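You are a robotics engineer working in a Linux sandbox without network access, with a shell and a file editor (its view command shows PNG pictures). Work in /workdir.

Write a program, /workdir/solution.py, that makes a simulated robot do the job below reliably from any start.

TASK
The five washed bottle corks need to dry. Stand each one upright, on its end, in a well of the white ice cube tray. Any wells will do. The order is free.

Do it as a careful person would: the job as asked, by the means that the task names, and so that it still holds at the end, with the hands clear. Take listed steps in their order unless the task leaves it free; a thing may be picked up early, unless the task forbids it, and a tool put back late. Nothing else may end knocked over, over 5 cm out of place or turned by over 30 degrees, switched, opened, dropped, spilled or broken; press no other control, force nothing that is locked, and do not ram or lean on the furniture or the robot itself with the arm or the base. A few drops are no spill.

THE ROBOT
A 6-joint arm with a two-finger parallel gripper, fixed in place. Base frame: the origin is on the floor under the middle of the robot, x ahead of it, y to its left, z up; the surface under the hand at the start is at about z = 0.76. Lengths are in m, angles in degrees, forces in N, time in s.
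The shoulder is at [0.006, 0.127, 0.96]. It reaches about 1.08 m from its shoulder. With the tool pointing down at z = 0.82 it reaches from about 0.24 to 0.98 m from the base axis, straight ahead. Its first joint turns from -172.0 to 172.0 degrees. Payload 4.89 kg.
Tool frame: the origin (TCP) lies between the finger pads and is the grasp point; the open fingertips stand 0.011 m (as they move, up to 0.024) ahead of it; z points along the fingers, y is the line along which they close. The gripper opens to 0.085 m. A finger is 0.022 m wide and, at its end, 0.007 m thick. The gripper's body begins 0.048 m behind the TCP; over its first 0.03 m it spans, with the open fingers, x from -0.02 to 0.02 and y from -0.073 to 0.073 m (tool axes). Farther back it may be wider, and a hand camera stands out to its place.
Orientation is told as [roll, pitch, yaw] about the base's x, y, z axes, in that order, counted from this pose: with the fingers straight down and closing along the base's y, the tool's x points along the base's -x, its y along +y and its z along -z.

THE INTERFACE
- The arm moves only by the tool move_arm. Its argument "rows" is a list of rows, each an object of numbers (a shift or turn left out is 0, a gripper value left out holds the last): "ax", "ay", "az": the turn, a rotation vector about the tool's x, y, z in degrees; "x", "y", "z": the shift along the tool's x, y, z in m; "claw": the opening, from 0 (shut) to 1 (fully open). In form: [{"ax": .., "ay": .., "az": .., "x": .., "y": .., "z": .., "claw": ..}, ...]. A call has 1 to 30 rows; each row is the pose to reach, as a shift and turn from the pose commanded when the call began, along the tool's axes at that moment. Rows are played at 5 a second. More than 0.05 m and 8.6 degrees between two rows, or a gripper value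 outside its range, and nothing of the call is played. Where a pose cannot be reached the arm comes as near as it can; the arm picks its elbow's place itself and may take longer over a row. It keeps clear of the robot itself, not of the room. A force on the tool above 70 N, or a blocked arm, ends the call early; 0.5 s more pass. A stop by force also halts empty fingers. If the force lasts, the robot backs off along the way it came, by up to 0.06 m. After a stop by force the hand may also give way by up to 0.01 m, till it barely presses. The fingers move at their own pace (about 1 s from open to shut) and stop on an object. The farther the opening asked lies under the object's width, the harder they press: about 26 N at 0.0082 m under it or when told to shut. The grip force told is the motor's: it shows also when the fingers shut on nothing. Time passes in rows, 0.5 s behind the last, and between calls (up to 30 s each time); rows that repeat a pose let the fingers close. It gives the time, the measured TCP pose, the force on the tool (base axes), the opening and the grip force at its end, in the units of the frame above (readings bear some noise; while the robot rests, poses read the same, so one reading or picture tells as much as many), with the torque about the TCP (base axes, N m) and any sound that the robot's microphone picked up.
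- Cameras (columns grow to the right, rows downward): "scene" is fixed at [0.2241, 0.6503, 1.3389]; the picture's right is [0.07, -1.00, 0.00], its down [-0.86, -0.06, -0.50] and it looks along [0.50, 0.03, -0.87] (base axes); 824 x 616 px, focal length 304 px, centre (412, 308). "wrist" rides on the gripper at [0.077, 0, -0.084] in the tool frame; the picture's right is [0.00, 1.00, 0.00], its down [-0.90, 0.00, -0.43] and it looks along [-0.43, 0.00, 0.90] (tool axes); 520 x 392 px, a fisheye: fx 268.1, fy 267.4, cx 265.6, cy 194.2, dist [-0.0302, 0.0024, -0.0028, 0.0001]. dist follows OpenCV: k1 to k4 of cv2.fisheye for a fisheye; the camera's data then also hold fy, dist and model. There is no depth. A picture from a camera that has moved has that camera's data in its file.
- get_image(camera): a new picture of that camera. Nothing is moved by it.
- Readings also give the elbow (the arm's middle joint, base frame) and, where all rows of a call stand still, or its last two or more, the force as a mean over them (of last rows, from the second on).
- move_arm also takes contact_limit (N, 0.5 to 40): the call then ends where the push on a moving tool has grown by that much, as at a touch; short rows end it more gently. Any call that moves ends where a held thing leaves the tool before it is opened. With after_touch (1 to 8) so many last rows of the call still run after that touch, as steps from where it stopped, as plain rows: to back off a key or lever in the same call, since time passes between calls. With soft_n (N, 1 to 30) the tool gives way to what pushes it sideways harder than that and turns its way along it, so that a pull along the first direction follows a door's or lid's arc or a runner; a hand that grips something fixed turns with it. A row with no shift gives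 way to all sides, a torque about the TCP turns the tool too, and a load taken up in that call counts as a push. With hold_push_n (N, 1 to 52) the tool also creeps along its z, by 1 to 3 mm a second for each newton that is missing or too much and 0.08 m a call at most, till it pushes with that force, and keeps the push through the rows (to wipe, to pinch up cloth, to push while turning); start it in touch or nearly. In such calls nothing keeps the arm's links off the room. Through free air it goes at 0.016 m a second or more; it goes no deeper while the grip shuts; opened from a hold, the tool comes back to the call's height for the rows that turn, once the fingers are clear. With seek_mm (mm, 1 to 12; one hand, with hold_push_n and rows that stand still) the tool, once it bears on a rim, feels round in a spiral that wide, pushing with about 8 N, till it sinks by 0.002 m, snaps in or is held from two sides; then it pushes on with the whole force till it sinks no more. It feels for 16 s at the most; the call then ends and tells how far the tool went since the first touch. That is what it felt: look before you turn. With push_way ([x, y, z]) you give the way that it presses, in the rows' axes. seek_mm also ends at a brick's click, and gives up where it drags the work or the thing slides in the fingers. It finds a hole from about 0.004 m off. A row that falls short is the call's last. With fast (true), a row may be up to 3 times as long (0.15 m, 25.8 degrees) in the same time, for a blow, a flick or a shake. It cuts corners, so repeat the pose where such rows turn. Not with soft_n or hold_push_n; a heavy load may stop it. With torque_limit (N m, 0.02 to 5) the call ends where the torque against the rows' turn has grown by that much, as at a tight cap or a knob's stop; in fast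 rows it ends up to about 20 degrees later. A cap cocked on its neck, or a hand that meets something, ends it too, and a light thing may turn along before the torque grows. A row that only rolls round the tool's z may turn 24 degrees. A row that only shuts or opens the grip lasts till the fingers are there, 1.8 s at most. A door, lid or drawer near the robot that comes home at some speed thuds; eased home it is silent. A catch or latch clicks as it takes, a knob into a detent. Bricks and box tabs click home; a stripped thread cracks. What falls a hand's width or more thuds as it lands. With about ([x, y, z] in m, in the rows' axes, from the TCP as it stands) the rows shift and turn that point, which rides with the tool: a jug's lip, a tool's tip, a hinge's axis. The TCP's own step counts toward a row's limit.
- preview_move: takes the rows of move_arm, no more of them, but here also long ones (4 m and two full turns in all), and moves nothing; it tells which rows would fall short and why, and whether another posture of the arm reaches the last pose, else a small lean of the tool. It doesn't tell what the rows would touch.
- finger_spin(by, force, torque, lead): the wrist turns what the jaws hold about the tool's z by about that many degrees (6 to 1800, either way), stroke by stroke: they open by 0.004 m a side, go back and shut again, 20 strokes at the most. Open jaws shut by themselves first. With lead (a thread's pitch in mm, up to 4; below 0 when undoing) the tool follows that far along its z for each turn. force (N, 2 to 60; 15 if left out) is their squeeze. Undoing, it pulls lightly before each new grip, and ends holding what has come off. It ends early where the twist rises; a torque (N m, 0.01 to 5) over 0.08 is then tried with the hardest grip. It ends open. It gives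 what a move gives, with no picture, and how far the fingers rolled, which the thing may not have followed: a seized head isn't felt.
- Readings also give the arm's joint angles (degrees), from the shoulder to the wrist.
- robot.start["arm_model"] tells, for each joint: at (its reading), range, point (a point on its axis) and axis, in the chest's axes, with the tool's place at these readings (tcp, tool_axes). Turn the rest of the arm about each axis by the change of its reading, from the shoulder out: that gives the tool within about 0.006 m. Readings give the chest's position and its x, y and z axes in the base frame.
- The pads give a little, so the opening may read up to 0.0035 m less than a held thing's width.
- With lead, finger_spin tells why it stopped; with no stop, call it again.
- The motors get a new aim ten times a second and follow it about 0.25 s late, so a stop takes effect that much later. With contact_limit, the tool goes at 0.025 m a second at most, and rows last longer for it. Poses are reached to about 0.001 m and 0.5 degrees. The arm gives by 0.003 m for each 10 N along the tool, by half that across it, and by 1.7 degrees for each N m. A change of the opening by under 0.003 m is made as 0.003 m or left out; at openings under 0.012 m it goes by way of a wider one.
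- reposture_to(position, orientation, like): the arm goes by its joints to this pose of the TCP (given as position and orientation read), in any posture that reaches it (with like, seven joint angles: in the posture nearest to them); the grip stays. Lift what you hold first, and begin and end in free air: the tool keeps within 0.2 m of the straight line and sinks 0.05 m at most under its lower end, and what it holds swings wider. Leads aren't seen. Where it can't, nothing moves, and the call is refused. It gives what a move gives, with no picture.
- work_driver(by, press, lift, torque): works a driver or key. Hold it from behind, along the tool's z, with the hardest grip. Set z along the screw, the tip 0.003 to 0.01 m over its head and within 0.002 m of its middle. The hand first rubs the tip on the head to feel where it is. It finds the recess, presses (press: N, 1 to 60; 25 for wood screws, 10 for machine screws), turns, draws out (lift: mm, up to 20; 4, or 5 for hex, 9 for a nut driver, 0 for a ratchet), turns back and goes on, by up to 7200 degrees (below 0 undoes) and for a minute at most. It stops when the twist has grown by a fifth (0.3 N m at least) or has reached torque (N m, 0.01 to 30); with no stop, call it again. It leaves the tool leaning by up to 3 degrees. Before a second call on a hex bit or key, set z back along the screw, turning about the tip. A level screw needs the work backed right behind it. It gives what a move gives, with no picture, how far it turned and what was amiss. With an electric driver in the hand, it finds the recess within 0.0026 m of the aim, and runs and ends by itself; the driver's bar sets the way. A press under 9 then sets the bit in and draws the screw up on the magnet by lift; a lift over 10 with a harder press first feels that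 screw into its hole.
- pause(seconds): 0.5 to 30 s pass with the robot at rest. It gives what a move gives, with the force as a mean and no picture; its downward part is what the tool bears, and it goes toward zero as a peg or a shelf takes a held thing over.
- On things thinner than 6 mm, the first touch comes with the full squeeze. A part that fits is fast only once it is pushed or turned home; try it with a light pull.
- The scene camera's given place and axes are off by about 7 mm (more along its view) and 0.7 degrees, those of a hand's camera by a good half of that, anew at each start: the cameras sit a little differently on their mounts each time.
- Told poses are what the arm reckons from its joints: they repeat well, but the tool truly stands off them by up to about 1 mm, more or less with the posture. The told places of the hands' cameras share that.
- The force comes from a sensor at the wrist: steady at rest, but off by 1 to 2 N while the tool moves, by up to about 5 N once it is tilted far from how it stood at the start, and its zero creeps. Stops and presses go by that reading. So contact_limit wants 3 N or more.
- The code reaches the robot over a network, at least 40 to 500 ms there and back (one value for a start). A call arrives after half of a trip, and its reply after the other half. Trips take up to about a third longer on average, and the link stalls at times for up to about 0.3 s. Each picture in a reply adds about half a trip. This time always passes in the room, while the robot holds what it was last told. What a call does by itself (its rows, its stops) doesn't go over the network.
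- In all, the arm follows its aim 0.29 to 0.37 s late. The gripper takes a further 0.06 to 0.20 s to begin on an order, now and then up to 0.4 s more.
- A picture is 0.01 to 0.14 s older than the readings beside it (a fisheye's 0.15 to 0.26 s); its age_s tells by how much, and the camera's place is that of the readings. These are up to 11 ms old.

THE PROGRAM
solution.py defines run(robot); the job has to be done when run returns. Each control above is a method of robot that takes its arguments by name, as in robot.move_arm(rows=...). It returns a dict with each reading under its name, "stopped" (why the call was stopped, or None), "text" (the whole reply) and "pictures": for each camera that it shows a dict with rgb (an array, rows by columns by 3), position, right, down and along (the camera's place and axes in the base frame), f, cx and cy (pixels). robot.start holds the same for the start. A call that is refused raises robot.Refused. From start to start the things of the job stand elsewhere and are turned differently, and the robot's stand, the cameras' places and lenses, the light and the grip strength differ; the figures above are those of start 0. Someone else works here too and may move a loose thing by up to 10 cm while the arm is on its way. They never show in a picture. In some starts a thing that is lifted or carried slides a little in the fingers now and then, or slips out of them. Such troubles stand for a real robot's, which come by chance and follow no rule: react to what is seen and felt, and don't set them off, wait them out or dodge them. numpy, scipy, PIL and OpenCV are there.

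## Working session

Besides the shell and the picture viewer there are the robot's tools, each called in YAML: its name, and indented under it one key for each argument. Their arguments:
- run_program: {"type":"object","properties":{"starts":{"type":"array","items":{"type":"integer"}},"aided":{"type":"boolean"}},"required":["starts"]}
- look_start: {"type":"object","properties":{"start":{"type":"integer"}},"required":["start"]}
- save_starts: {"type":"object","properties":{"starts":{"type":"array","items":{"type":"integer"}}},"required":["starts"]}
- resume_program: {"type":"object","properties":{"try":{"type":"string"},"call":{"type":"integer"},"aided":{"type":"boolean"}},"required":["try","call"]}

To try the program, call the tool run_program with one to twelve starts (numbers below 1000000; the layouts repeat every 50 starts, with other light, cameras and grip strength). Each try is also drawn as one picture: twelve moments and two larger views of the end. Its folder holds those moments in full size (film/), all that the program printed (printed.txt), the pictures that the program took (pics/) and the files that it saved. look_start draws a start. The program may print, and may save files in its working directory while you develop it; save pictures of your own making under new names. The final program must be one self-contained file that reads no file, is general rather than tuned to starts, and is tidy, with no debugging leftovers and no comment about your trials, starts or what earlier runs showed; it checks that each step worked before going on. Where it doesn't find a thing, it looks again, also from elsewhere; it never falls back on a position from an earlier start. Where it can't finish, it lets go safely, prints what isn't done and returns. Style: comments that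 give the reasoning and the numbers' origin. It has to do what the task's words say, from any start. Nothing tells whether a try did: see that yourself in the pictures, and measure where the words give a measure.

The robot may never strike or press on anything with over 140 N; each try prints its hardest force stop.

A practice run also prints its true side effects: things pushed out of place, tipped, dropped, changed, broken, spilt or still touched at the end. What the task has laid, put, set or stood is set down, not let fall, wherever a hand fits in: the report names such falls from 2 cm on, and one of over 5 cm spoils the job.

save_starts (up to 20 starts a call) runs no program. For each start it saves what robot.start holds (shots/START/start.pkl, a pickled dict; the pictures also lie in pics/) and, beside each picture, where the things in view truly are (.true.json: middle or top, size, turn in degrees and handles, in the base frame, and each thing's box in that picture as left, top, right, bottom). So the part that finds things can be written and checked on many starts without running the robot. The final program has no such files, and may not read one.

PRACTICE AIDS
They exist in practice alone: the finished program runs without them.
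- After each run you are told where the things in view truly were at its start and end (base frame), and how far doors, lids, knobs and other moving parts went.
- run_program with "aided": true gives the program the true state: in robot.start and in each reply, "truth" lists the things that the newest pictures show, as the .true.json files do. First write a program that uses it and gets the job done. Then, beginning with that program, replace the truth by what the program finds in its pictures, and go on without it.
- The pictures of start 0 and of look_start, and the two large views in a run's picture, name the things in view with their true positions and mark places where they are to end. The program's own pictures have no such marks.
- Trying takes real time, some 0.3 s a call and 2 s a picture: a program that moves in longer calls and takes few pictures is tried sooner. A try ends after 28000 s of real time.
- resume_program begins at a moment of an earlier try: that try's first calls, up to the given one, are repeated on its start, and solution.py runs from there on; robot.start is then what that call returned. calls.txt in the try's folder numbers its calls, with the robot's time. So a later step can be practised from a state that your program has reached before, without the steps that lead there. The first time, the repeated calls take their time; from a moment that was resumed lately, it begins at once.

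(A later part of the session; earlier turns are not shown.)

View /workdir/my/scenes0.png

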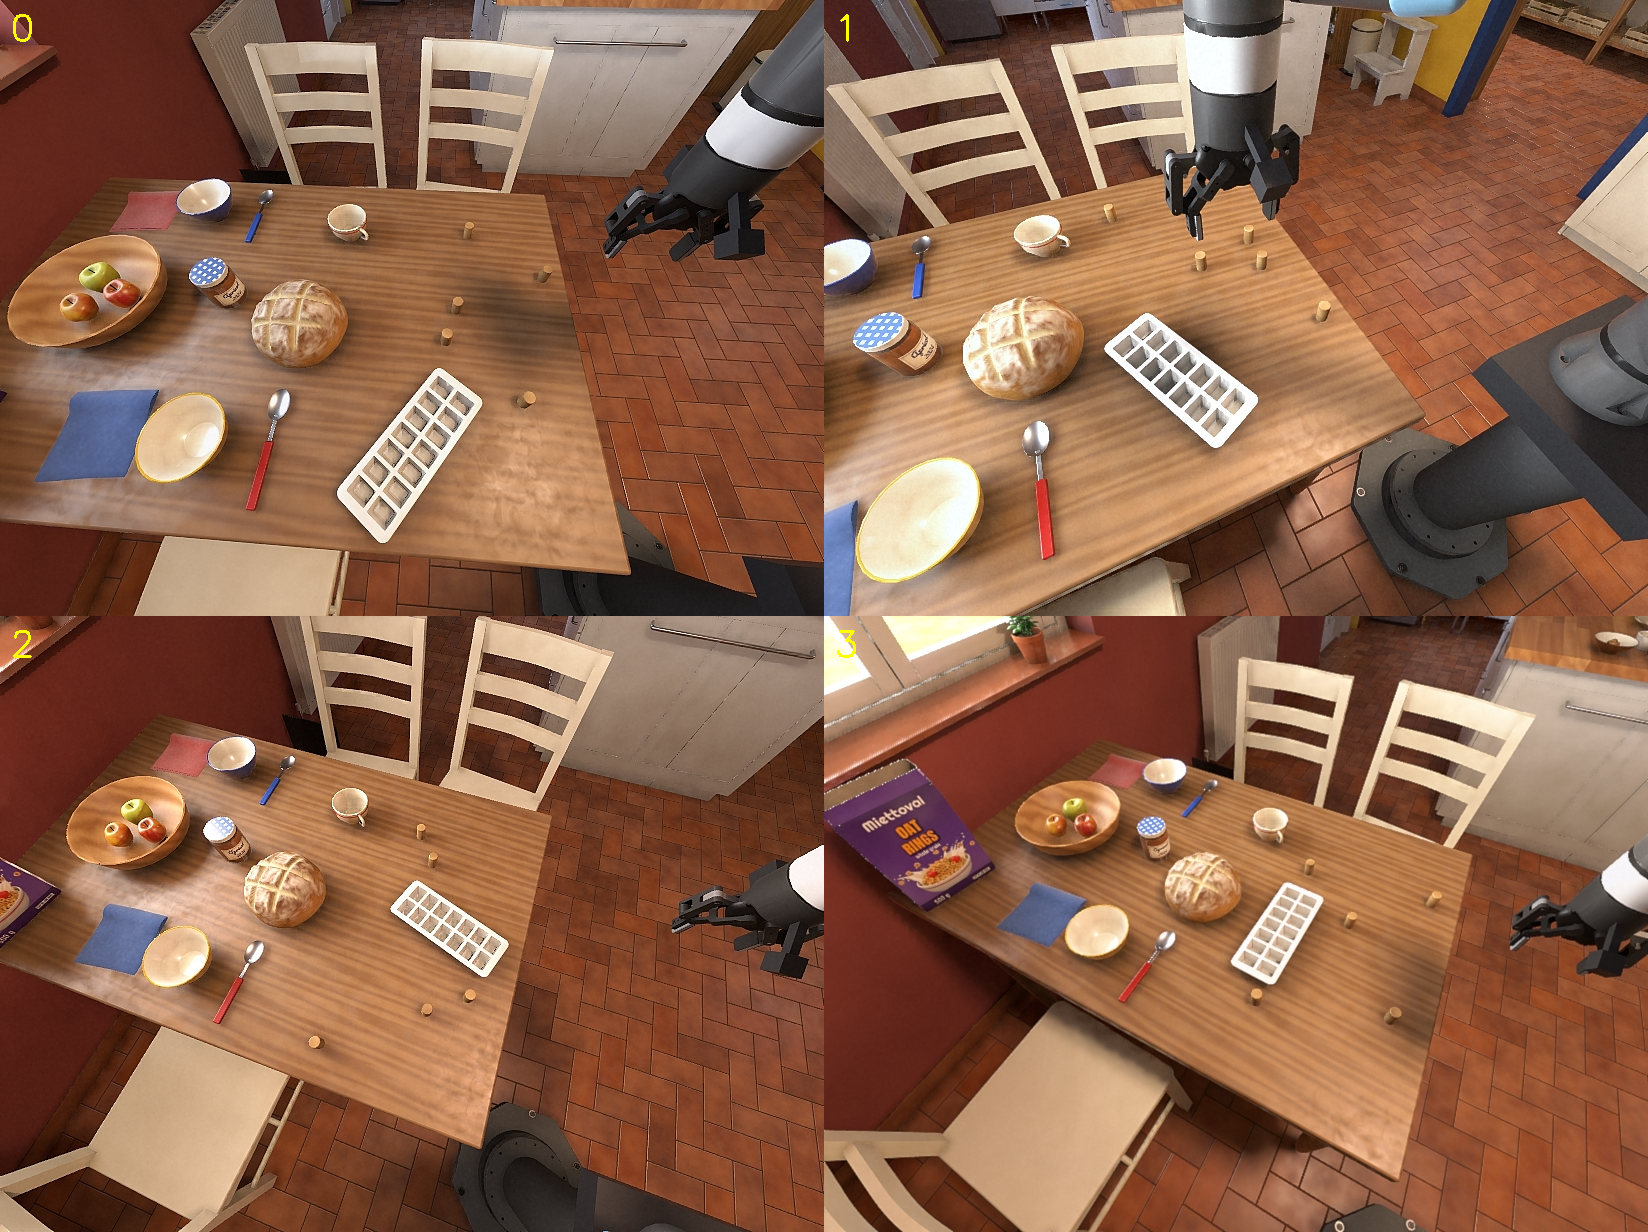

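View /workdir/my/scenes1.png

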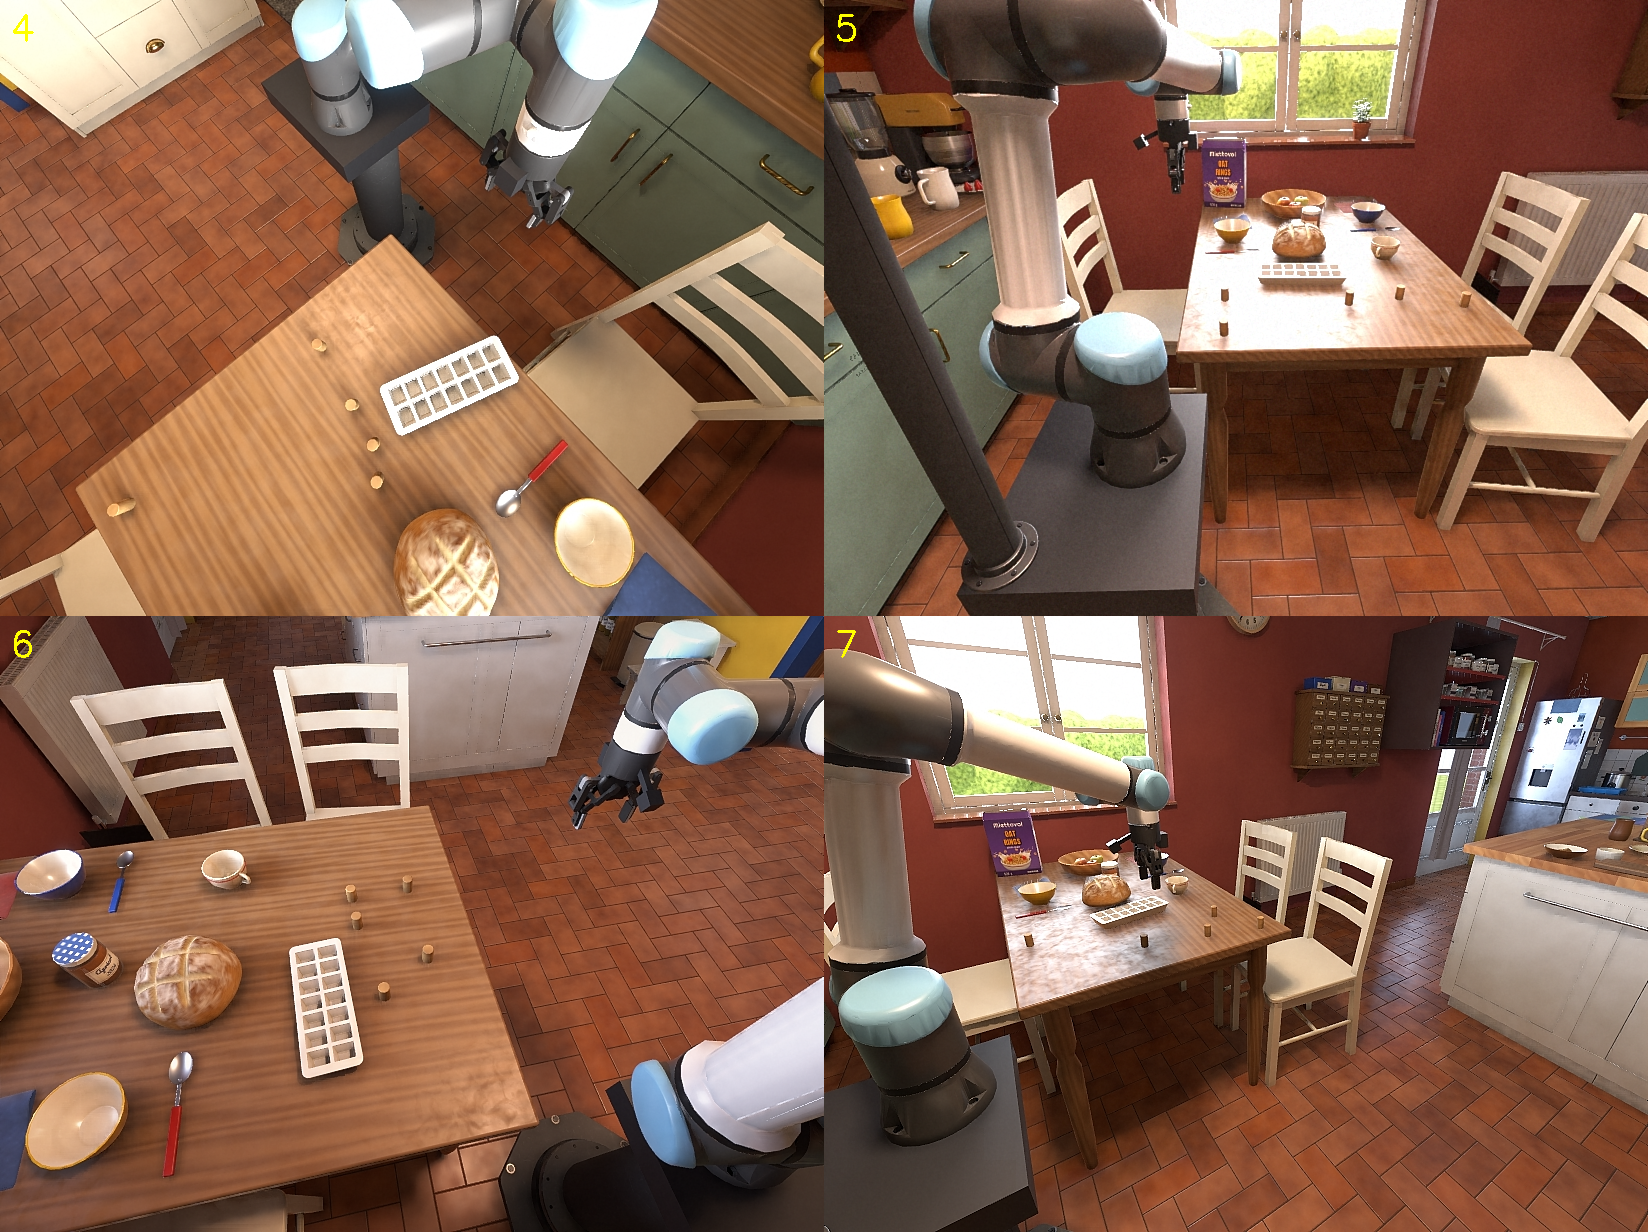

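View /workdir/my/scenes4.png

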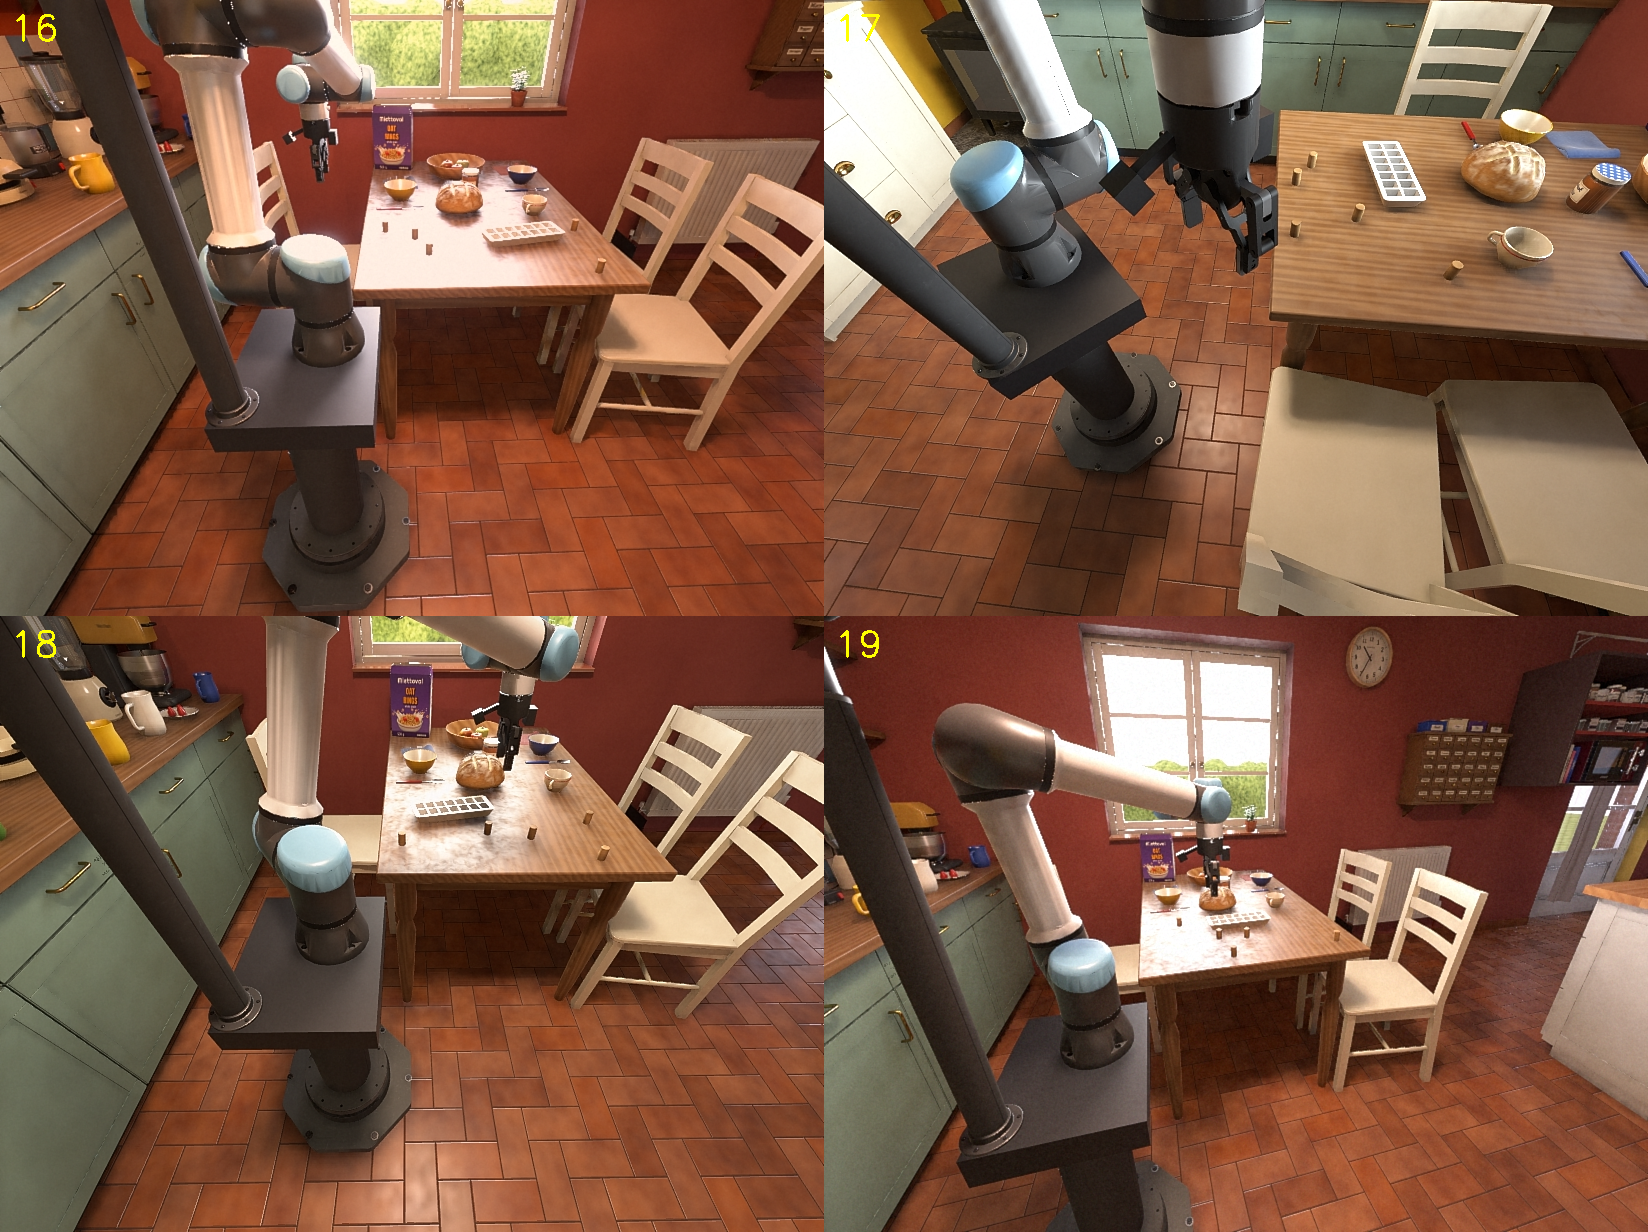

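View /workdir/my/wrists.png

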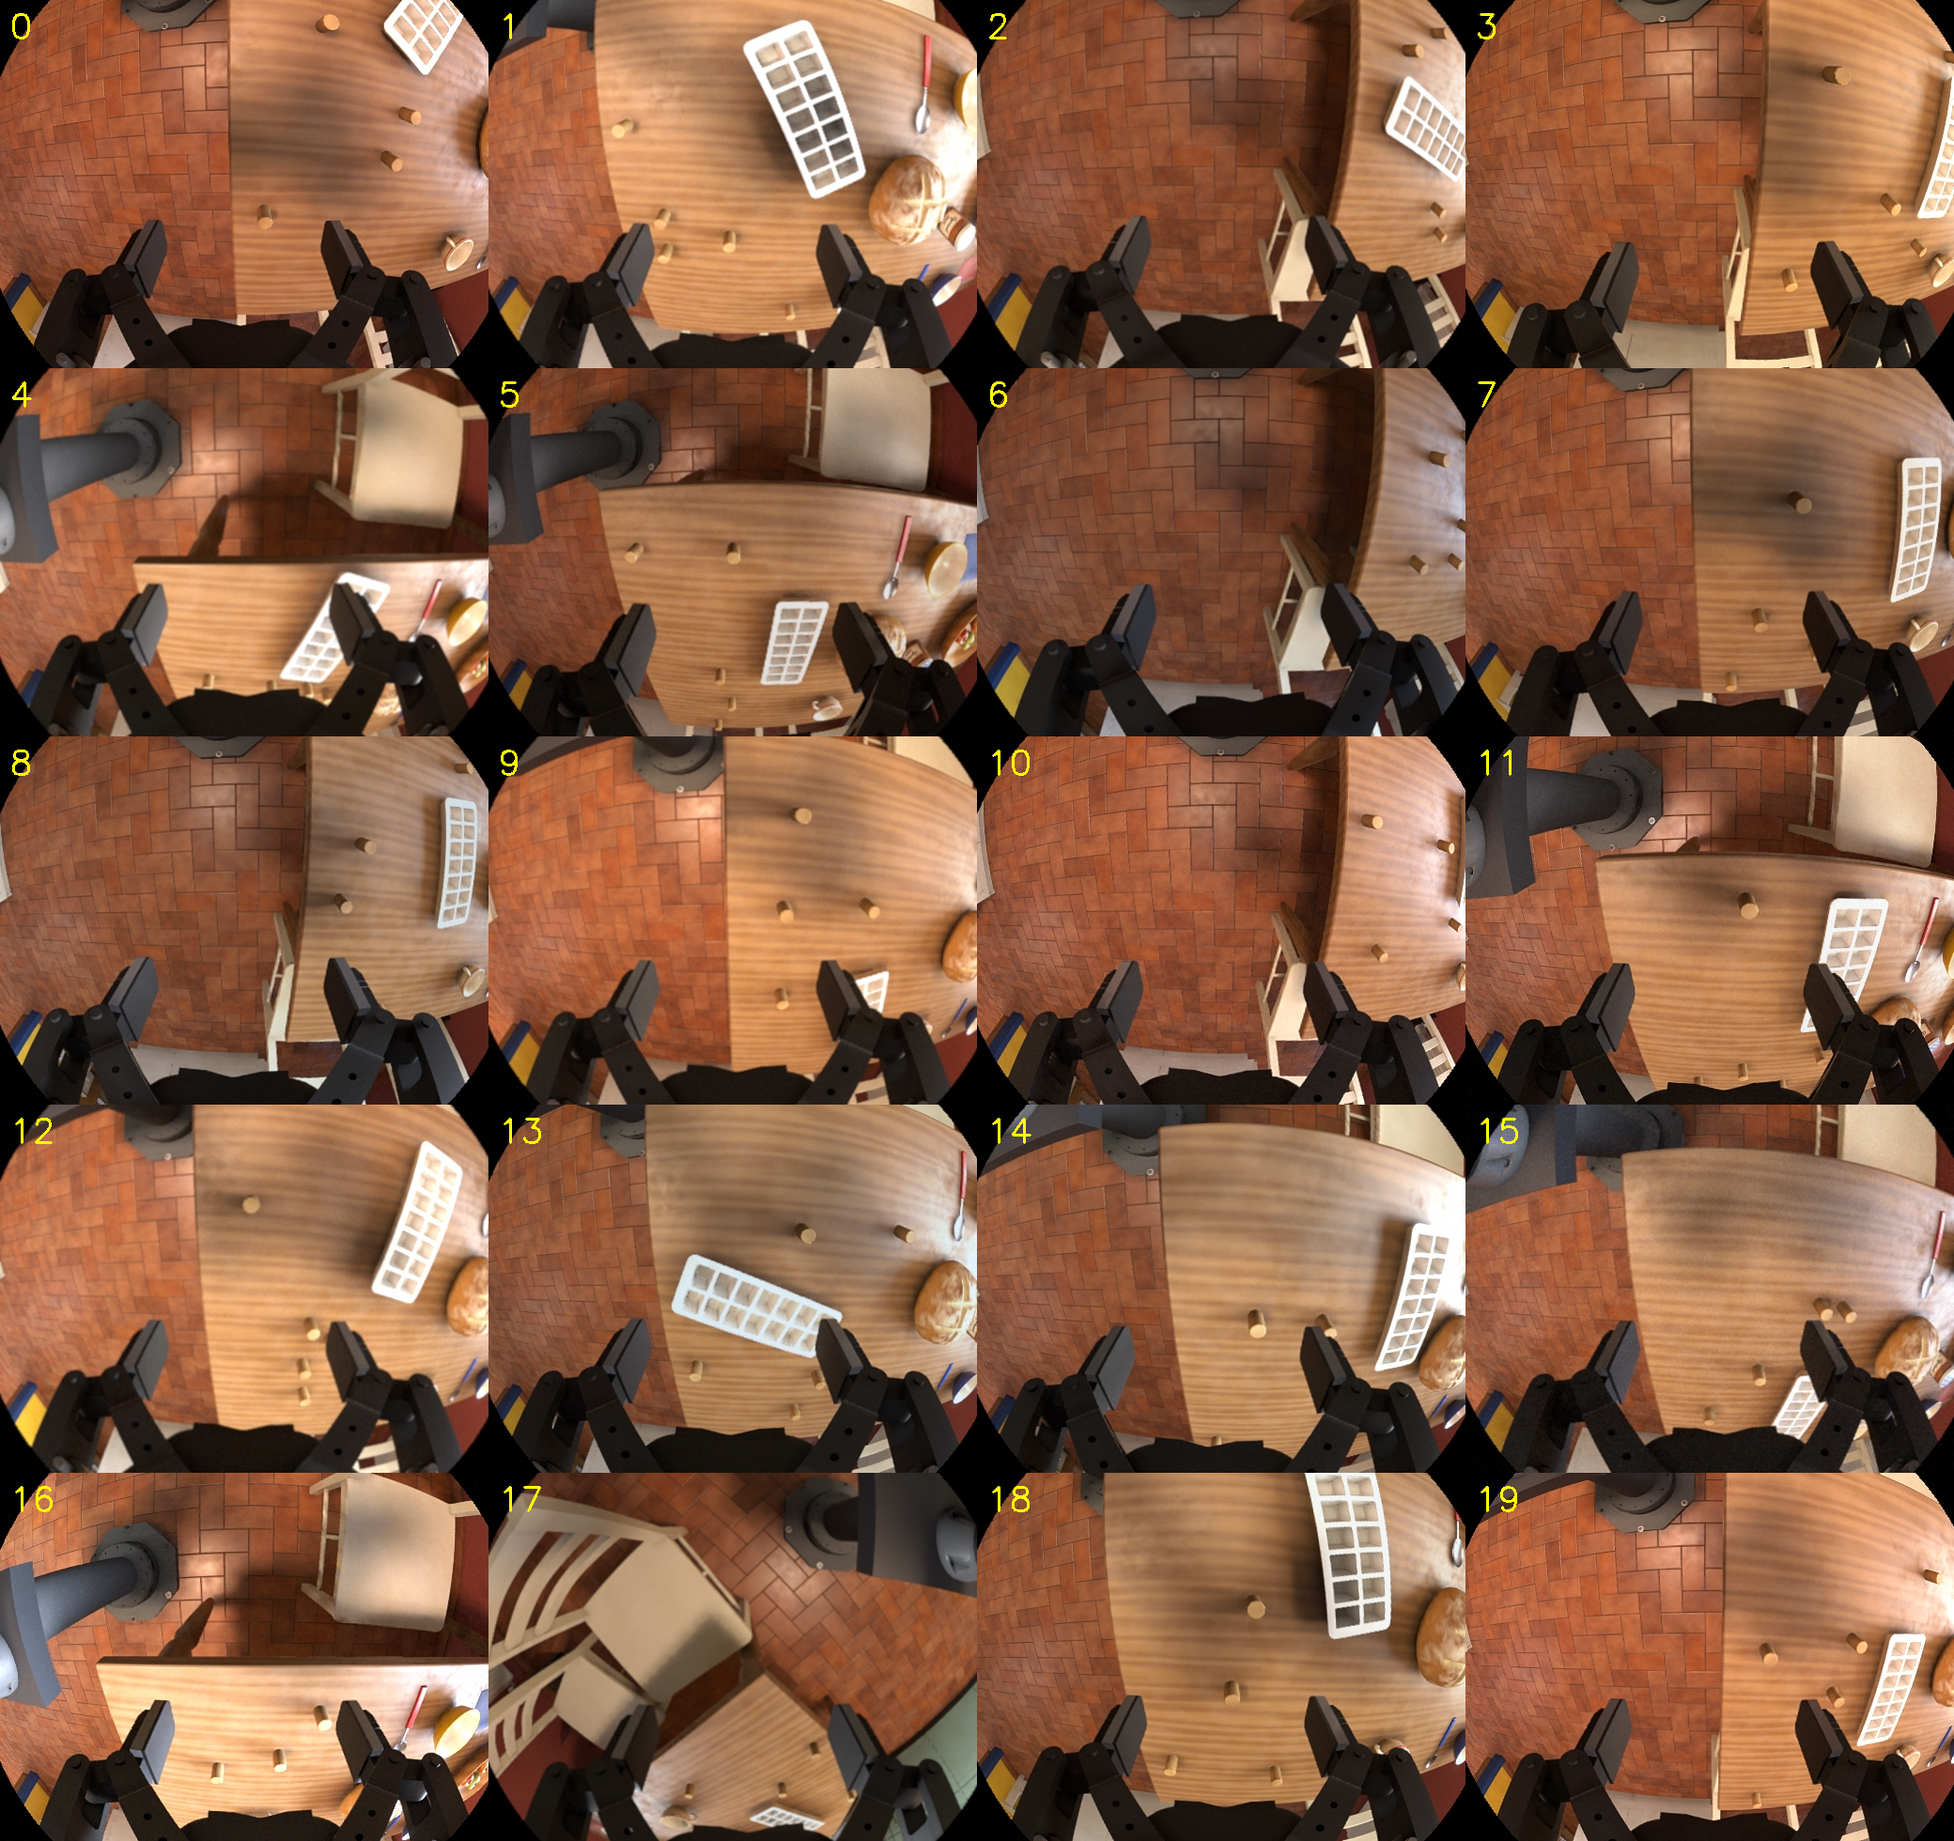

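save_starts:
  starts: [20,21,22,23,24,25,26,27,28,29,30,31,32,33,34,35,36,37,38,39]

```text
shots/20: start.pkl, pics/000_scene.true.json, pics/000_wrist.true.json
shots/21: start.pkl, pics/000_scene.true.json, pics/000_wrist.true.json
shots/22: start.pkl, pics/000_scene.true.json, pics/000_wrist.true.json
shots/23: start.pkl, pics/000_scene.true.json, pics/000_wrist.true.json
shots/24: start.pkl, pics/000_scene.true.json, pics/000_wrist.true.json
shots/25: start.pkl, pics/000_scene.true.json, pics/000_wrist.true.json
shots/26: start.pkl, pics/000_scene.true.json, pics/000_wrist.true.json
shots/27: start.pkl, pics/000_scene.true.json, pics/000_wrist.true.json
shots/28: start.pkl, pics/000_scene.true.json, pics/000_wrist.true.json
shots/29: start.pkl, pics/000_scene.true.json, pics/000_wrist.true.json
shots/30: start.pkl, pics/000_scene.true.json, pics/000_wrist.true.json
shots/31: start.pkl, pics/000_scene.true.json, pics/000_wrist.true.json
shots/32: start.pkl, pics/000_scene.true.json, pics/000_wrist.true.json
shots/33: start.pkl, pics/000_scene.true.json, pics/000_wrist.true.json
shots/34: start.pkl, pics/000_scene.true.json, pics/000_wrist.true.json
shots/35: start.pkl, pics/000_scene.true.json, pics/000_wrist.true.json
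shots/36: start.pkl, pics/000_scene.true.json, pics/000_wrist.true.json
shots/37: start.pkl, pics/000_scene.true.json, pics/000_wrist.true.json
shots/38: start.pkl, pics/000_scene.true.json, pics/000_wrist.true.json
shots/39: start.pkl, pics/000_scene.true.json, pics/000_wrist.true.json
```

```bash
cd /workdir; python3 -c "
import pickle, json, numpy as np, cv2
ims=[]
for s in range(20,40):
    d=pickle.load(open(f'shots/{s}/start.pkl','rb'))
    t=json.load(open(f'shots/{s}/pics/000_scene.true.json'))['things']
    print(s, d['position'], 'cam', d['pictures']['scene']['position'].round(2), 'tray', [(x['centre'][:2],x['yaw']) for x in t if 'tray' in x['name']], [(x['centre'][:2]) for x in t if x['name']=='cork'], set((x['tilt'],x['centre'][2],tuple(x['size'])) for x in t if x['name']=='cork'), [x['name'] for x in t if x['name']!='cork' and 'tray' not in x['name']])
    im=d['pictures']['scene']['rgb'][...,::-1].copy(); cv2.putText(im,str(s),(10,40),0,1.5,(0,255,255),3); ims.append(cv2.resize(im,None,fx=.5,fy=.5,interpolation=cv2.INTER_AREA))
cv2.imwrite('my/scenesB.png', np.vstack([np.hstack(ims[i*4:i*4+4]) for i in range(5)]))
"
```

```text
20 [0.6069, 0.1435, 1.0216] cam [0.22 0.64 1.34] tray [([0.668, 0.587], 168.0)] [[0.773, 0.429], [0.49, 0.486], [0.361, 0.424], [0.632, 0.343], [0.468, 0.655]] {(0, 0.78, (0.023, 0.022, 0.04))} []
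21 [0.337, 0.3282, 1.0509] cam [0.22 0.65 1.34] tray [([0.605, 0.589], -177.0)] [[0.621, 0.468], [0.425, 0.334], [0.748, 0.287], [0.42, 0.622], [0.355, 0.584]] {(0, 0.78, (0.023, 0.022, 0.04))} []
22 [0.2752, 0.3398, 1.0547] cam [0.06 0.5  1.34] tray [([0.481, 0.559], -74.0)] [[0.716, 0.354], [0.665, 0.529], [0.662, 0.577], [0.492, 0.384], [0.267, 0.311]] {(0, 0.78, (0.023, 0.022, 0.04))} []
23 [0.4738, 0.3071, 0.9881] cam [0.06 0.65 1.34] tray [([0.589, 0.655], -172.0)] [[0.835, 0.577], [0.437, 0.436], [0.639, 0.475], [0.593, 0.471], [0.233, 0.464]] {(0, 0.78, (0.023, 0.022, 0.04))} []
24 [0.3727, 0.3886, 1.0349] cam [ 0.22 -0.49  1.34] tray [([0.435, 0.619], 173.0)] [[0.664, 0.609], [0.713, 0.594], [0.683, 0.408], [0.48, 0.354], [0.532, 0.44]] {(0, 0.78, (0.023, 0.022, 0.04))} []
25 [0.2436, 0.4417, 1.0717] cam [ 0.05 -0.49  1.34] tray [([0.423, 0.62], -5.0)] [[0.816, 0.577], [0.508, 0.468], [0.673, 0.327], [0.579, 0.328], [0.448, 0.452]] {(0, 0.78, (0.023, 0.022, 0.04))} []
26 [0.5609, -0.0078, 1.0327] cam [0.22 0.65 1.5 ] tray [([0.408, 0.567], 178.0)] [[0.721, 0.375], [0.774, 0.318], [0.82, 0.429], [0.27, 0.39], [0.436, 0.681]] {(0, 0.78, (0.023, 0.022, 0.04))} []
27 [0.5516, 0.0984, 0.9771] cam [0.06 0.5  1.5 ] tray [([0.44, 0.652], -13.0)] [[0.848, 0.317], [0.628, 0.344], [0.587, 0.413], [0.601, 0.504], [0.246, 0.341]] {(0, 0.78, (0.023, 0.022, 0.04))} []
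28 [0.0776, 0.6058, 0.9816] cam [ 0.4  -0.49  1.5 ] tray [([0.373, 0.567], 86.0)] [[0.773, 0.609], [0.692, 0.472], [0.526, 0.45], [0.578, 0.506], [0.469, 0.516]] {(0, 0.78, (0.023, 0.022, 0.04))} ['spoon', 'breakfast bowl']
29 [0.4089, 0.3696, 1.0406] cam [0.06 0.5  1.34] tray [([0.419, 0.586], 4.0)] [[0.761, 0.446], [0.668, 0.446], [0.68, 0.581], [0.271, 0.372], [0.473, 0.412]] {(0, 0.78, (0.023, 0.022, 0.04))} []
30 [0.458, 0.3777, 1.064] cam [0.05 0.65 1.34] tray [([0.654, 0.558], -171.0)] [[0.626, 0.318], [0.46, 0.441], [0.369, 0.343], [0.285, 0.571], [0.226, 0.53]] {(0, 0.78, (0.023, 0.022, 0.04))} []
31 [0.5216, 0.205, 1.025] cam [0.06 0.5  1.5 ] tray [([0.606, 0.613], 17.0)] [[0.586, 0.315], [0.608, 0.49], [0.579, 0.444], [0.429, 0.397], [0.437, 0.325]] {(0, 0.78, (0.023, 0.022, 0.04))} []
32 [0.6146, -0.0697, 1.0487] cam [0.06 0.5  1.34] tray [([0.435, 0.512], 83.0)] [[0.792, 0.284], [0.726, 0.326], [0.394, 0.285], [0.275, 0.262], [0.21, 0.467]] {(0, 0.78, (0.023, 0.022, 0.04))} []
33 [0.5882, 0.1262, 1.0076] cam [0.05 0.5  1.5 ] tray [([0.34, 0.651], -5.0)] [[0.757, 0.417], [0.83, 0.62], [0.418, 0.41], [0.444, 0.367], [0.323, 0.511]] {(0, 0.78, (0.023, 0.022, 0.04))} []
34 [0.242, 0.4217, 1.0087] cam [0.06 0.65 1.5 ] tray [([0.597, 0.586], -174.0)] [[0.926, 0.449], [0.736, 0.399], [0.468, 0.372], [0.557, 0.398], [0.558, 0.452]] {(0, 0.78, (0.023, 0.022, 0.04))} []
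35 [0.3266, 0.3783, 1.0443] cam [ 0.05 -0.64  1.5 ] tray [([0.317, 0.619], 5.0)] [[0.646, 0.372], [0.476, 0.524], [0.7, 0.534], [0.574, 0.415], [0.216, 0.357]] {(0, 0.78, (0.023, 0.022, 0.04))} []
36 [0.489, 0.2908, 1.019] cam [0.06 0.65 1.34] tray [([0.401, 0.563], -13.0)] [[0.75, 0.484], [0.572, 0.396], [0.361, 0.269], [0.412, 0.348], [0.324, 0.447]] {(0, 0.78, (0.023, 0.022, 0.04))} []
37 [0.4613, 0.4465, 1.0414] cam [0.05 0.65 1.5 ] tray [([0.372, 0.618], -172.0)] [[0.544, 0.565], [0.598, 0.53], [0.678, 0.494], [0.427, 0.477], [0.187, 0.463]] {(0, 0.78, (0.023, 0.022, 0.04))} []
38 [0.4702, -0.0272, 1.0224] cam [0.06 0.65 1.5 ] tray [([0.593, 0.62], -174.0)] [[0.858, 0.608], [0.685, 0.369], [0.631, 0.339], [0.414, 0.504], [0.401, 0.414]] {(0, 0.78, (0.023, 0.022, 0.04))} []
39 [0.5604, -0.0069, 1.082] cam [0.06 0.5  1.5 ] tray [([0.615, 0.63], -20.0)] [[0.857, 0.675], [0.827, 0.477], [0.436, 0.681], [0.226, 0.475], [0.527, 0.379]] {(0, 0.78, (0.023, 0.022, 0.04))} []
```

View /workdir/my/scenesB.png

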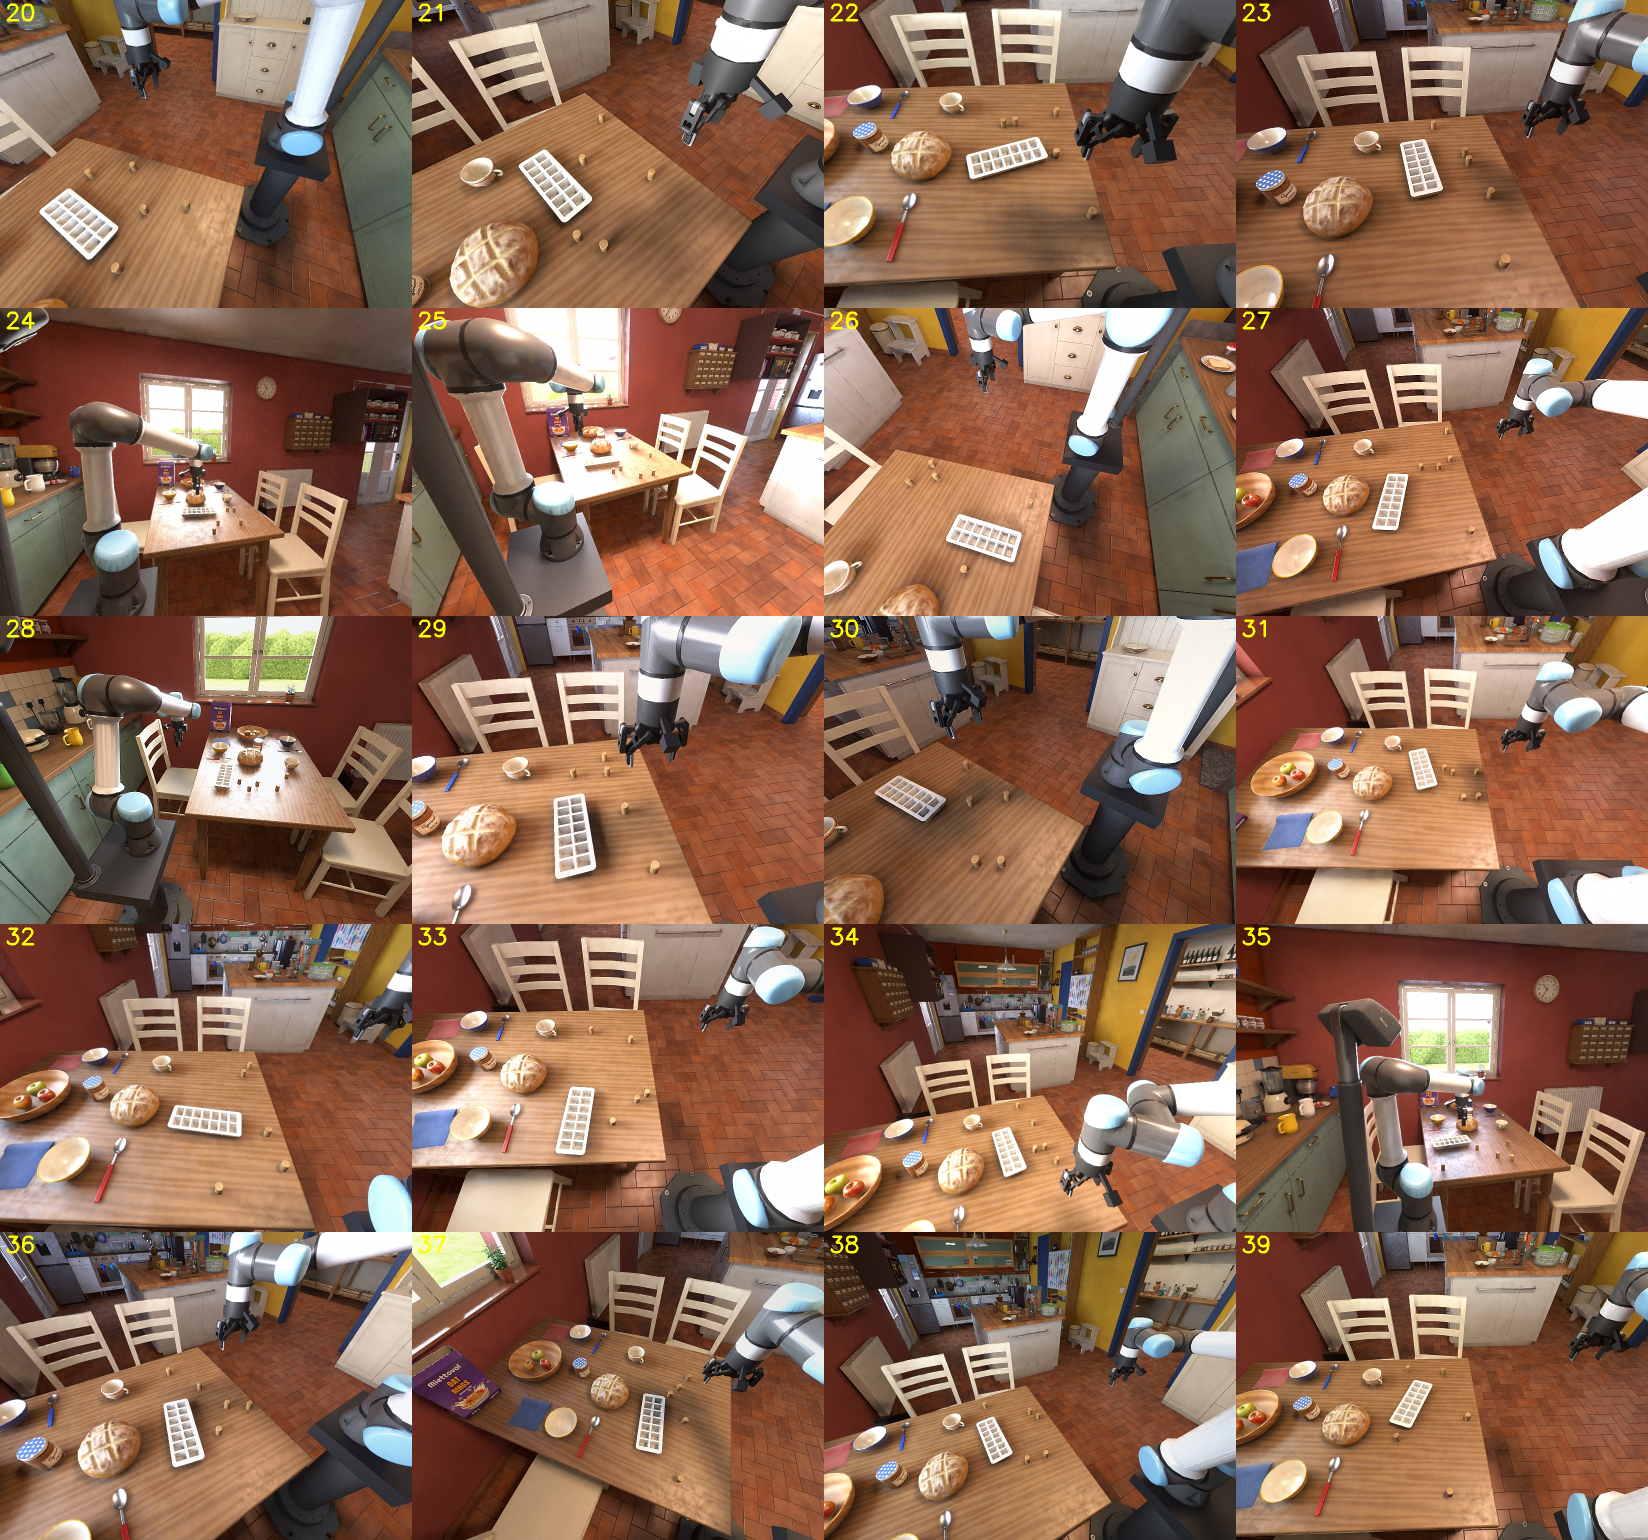

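```bash
cd /workdir; cat > solution.py <<'EOF'
import numpy as np, pickle, time
from scipy.spatial.transform import Rotation as Rot
R0=np.diag([-1.,1,-1])
def pose(r): return np.array(r['position']), Rot.from_euler('xyz',r['orientation'],degrees=True).as_matrix()@R0
def ori(yaw,tilt=0): return Rot.from_euler('ZY',[yaw,tilt],degrees=True).as_matrix()@R0
class A:
    def __init__(s,robot): s.robot=robot; s.r=robot.start; s.log=[]
    def move(s,p,R,claw=None,step=.04,**kw):
        p0,Ra=pose(s.r); d=Ra.T@(np.array(p)-p0); w=Rot.from_matrix(Ra.T@R).as_rotvec(degrees=True)
        n=int(max(1,np.ceil(np.linalg.norm(d)/step),np.ceil(np.linalg.norm(w)/8)))
        rows=[]
        for k in range(1,n+1):
            row=dict(zip(('x','y','z','ax','ay','az'),map(float,np.r_[d,w]*k/n)))
            if claw is not None: row['claw']=claw
            rows.append(row)
        s.r=s.robot.move_arm(rows=rows,**kw); r=s.r
        print('t',r['time'],'want',np.round(p,4),'got',r['position'],r['orientation'],'F',r['ft_force'],'w',r['gripper_width'],r['grip_force'],r['stopped'],list(r.get('pictures',{})))
        return r
    def snap(s,cam='wrist'):
        r=s.robot.get_image(camera=cam); s.log.append((cam,r,{k:v for k,v in s.r.items() if k!='pictures'})); return r
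def run(robot):
    a=A(robot); T=robot.start['truth']; T=T['things'] if isinstance(T,dict) else T
    tray=[t for t in T if 'tray' in t['name']][0]; corks=[t for t in T if t['name']=='cork']
    c=np.array(tray['centre']); yaw=tray['yaw']
    a.move([c[0],c[1],0.95],ori(0)); r=a.snap(); print(r['text'], r.keys())
    a.move([c[0],c[1],0.88],ori(yaw+90)); a.snap()
    a.move([c[0],c[1],0.88],ori(yaw+180)); a.snap()
    a.move([c[0],c[1],0.85],ori(yaw+90)); a.snap();a.snap('scene')
    print(robot.preview_move(rows=[{'z':-0.1},{'x':-0.6,'y':0.5}]))
    # fingertip height
    for claw in (0.5,0.26):
        a.move([0.45,0.5,0.85],ori(45),claw=claw)
        a.move([0.45,0.5,0.795],ori(45))
        a.move([0.45,0.5,0.775],ori(45),contact_limit=3,step=.002); a.snap()
        a.move([0.45,0.5,0.85],ori(45))
    k=np.array(min(corks,key=lambda t:np.hypot(t['centre'][0]-.49,t['centre'][1]-.6))['centre'])
    a.move([k[0],k[1],0.92],ori(yaw+90),claw=.6); a.snap()
    a.move([k[0],k[1],0.86],ori(yaw+90)); a.snap()
    a.move([k[0],k[1],0.815],ori(yaw+90),step=.01); a.snap()
    a.move([k[0],k[1],0.815],ori(yaw+90),claw=0); a.snap()
    a.move([k[0],k[1],0.87],ori(yaw+90),step=.01); a.snap()
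    u=np.array([np.cos(np.radians(yaw)),np.sin(np.radians(yaw))]); v=np.array([-u[1],u[0]])
    w=c[:2]+0.019*v
    a.move([w[0],w[1],0.87],ori(yaw+90)); a.snap()
    a.move([w[0],w[1],0.805],ori(yaw+90),contact_limit=3,step=.002); a.snap(); print(a.r['text'])
    p,R=pose(a.r)
    a.move(p,R,claw=.4); a.snap()
    a.move(p+[0,0,.05],R,step=.01); r=a.snap(); a.snap('scene')
    print(r.get('truth'))
    pickle.dump(a.log,open('log.pkl','wb'))
EOF
```

```text
(no output)
```

run_program:
  starts: [0]
  aided: true

```text
start 0: the program crashed; ended at 37 s after 33 calls; force stops 0; side effects: cork is still touched; picture: runs/003_start0/film.png
truly, at the start (base frame, m): cork middle [0.791, 0.547, 0.78], turned -138.0 degrees; ice cube tray middle [0.284, 0.653, 0.776], turned -36.0 degrees; cork middle [0.49, 0.6, 0.78], turned 62.0 degrees; cork middle [0.665, 0.375, 0.78], turned -6.0 degrees; cork middle [0.567, 0.578, 0.78], turned -71.0 degrees; cork middle [0.373, 0.453, 0.78], turned 138.0 degrees
truly, at the end (base frame, m): cork middle [0.791, 0.547, 0.78], turned -138.0 degrees; ice cube tray middle [0.284, 0.653, 0.776], turned -36.0 degrees; cork middle [0.295, 0.669, 0.834], turned 61.0 degrees; cork middle [0.665, 0.375, 0.78], turned -6.0 degrees; cork middle [0.567, 0.578, 0.78], turned -71.0 degrees; cork middle [0.373, 0.453, 0.78], turned 138.0 degrees; spoon middle [0.27, 0.91, 0.764], turned 0.0 degrees; round loaf middle [0.5, 0.9, 0.812], turned -90.0 degrees; breakfast bowl middle [0.27, 1.03, 0.792], turned 23.0 degrees
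0.775] got [0.4502, 0.4999, 0.7822] [-0.1, 0.1, 44.9] F [0.3, 0.0, 0.6] w 0.0432 0.1 stopped in row 9: the force on the tool changed by as much as was asked; the commanded pose now lies on the row's line, as far along as the tool got []
t 19.1 want [0.45 0.5  0.85] got [0.4494, 0.4999, 0.8496] [-0.1, -0.1, 45.4] F [0.1, -0.2, -0.5] w 0.0432 0.0 None []
t 20.8 want [0.45 0.5  0.85] got [0.4503, 0.5, 0.8498] [-0.1, 0.0, 44.9] F [0.2, 0.1, -0.5] w 0.022 0.1 None []
t 22.0 want [0.45  0.5   0.795] got [0.4507, 0.5001, 0.7957] [-0.1, 0.0, 44.9] F [0.1, -0.3, 0.3] w 0.022 0.1 None []
t 24.3 want [0.45  0.5   0.775] got [0.4502, 0.5, 0.7842] [-0.1, 0.0, 44.9] F [0.0, 0.1, 0.5] w 0.022 0.2 stopped in row 9: the force on the tool changed by as much as was asked; the commanded pose now lies on the row's line, as far along as the tool got []
t 25.6 want [0.45 0.5  0.85] got [0.45, 0.4999, 0.8497] [0.3, -0.3, 44.9] F [0.0, -0.1, -0.4] w 0.022 0.1 None []
t 27.2 want [0.49 0.6  0.92] got [0.4896, 0.6003, 0.9194] [-0.2, 0.3, 54.1] F [-0.1, -0.6, -0.3] w 0.0513 0.1 None []
t 28.5 want [0.49 0.6  0.86] got [0.4903, 0.6, 0.8609] [0.2, -0.2, 54.1] F [0.0, -0.4, 0.2] w 0.0513 0.1 None []
t 30.5 want [0.49  0.6   0.815] got [0.4896, 0.6001, 0.8148] [0.1, -0.2, 54.1] F [-0.1, -0.3, -0.1] w 0.0513 0.1 None []
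t 32.3 want [0.49  0.6   0.815] got [0.4898, 0.6002, 0.8149] [-0.2, 0.1, 54.1] F [-0.2, -0.2, 0.2] w 0.0223 25.7 None []
t 34.4 want [0.49 0.6  0.87] got [0.491, 0.6002, 0.8704] [0.2, 0.4, 54.1] F [-0.2, -0.1, -0.9] w 0.0223 25.3 None []
t 36.5 want [0.2952 0.6684 0.87  ] got [0.2951, 0.6693, 0.8688] [0.1, -0.3, 53.6] F [0.1, -0.2, -0.3] w 0.0223 25.9 None []
Traceback (most recent call last):
  File "solution.py", line 45, in run
    a.move([w[0],w[1],0.805],ori(yaw+90),contact_limit=3,step=.002); a.snap(); print(a.r['text'])
    ~~~~~~^^^^^^^^^^^^^^^^^^^^^^^^^^^^^^^^^^^^^^^^^^^^^^^^^^^^^^^^^
  File "solution.py", line 16, in move
    s.r=s.robot.move_arm(rows=rows,**kw); r=s.r
        ~~~~~~~~~~~~~~~~^^^^^^^^^^^^^^^^
Refused: the rows must be a list of 1 to 30 entries
```

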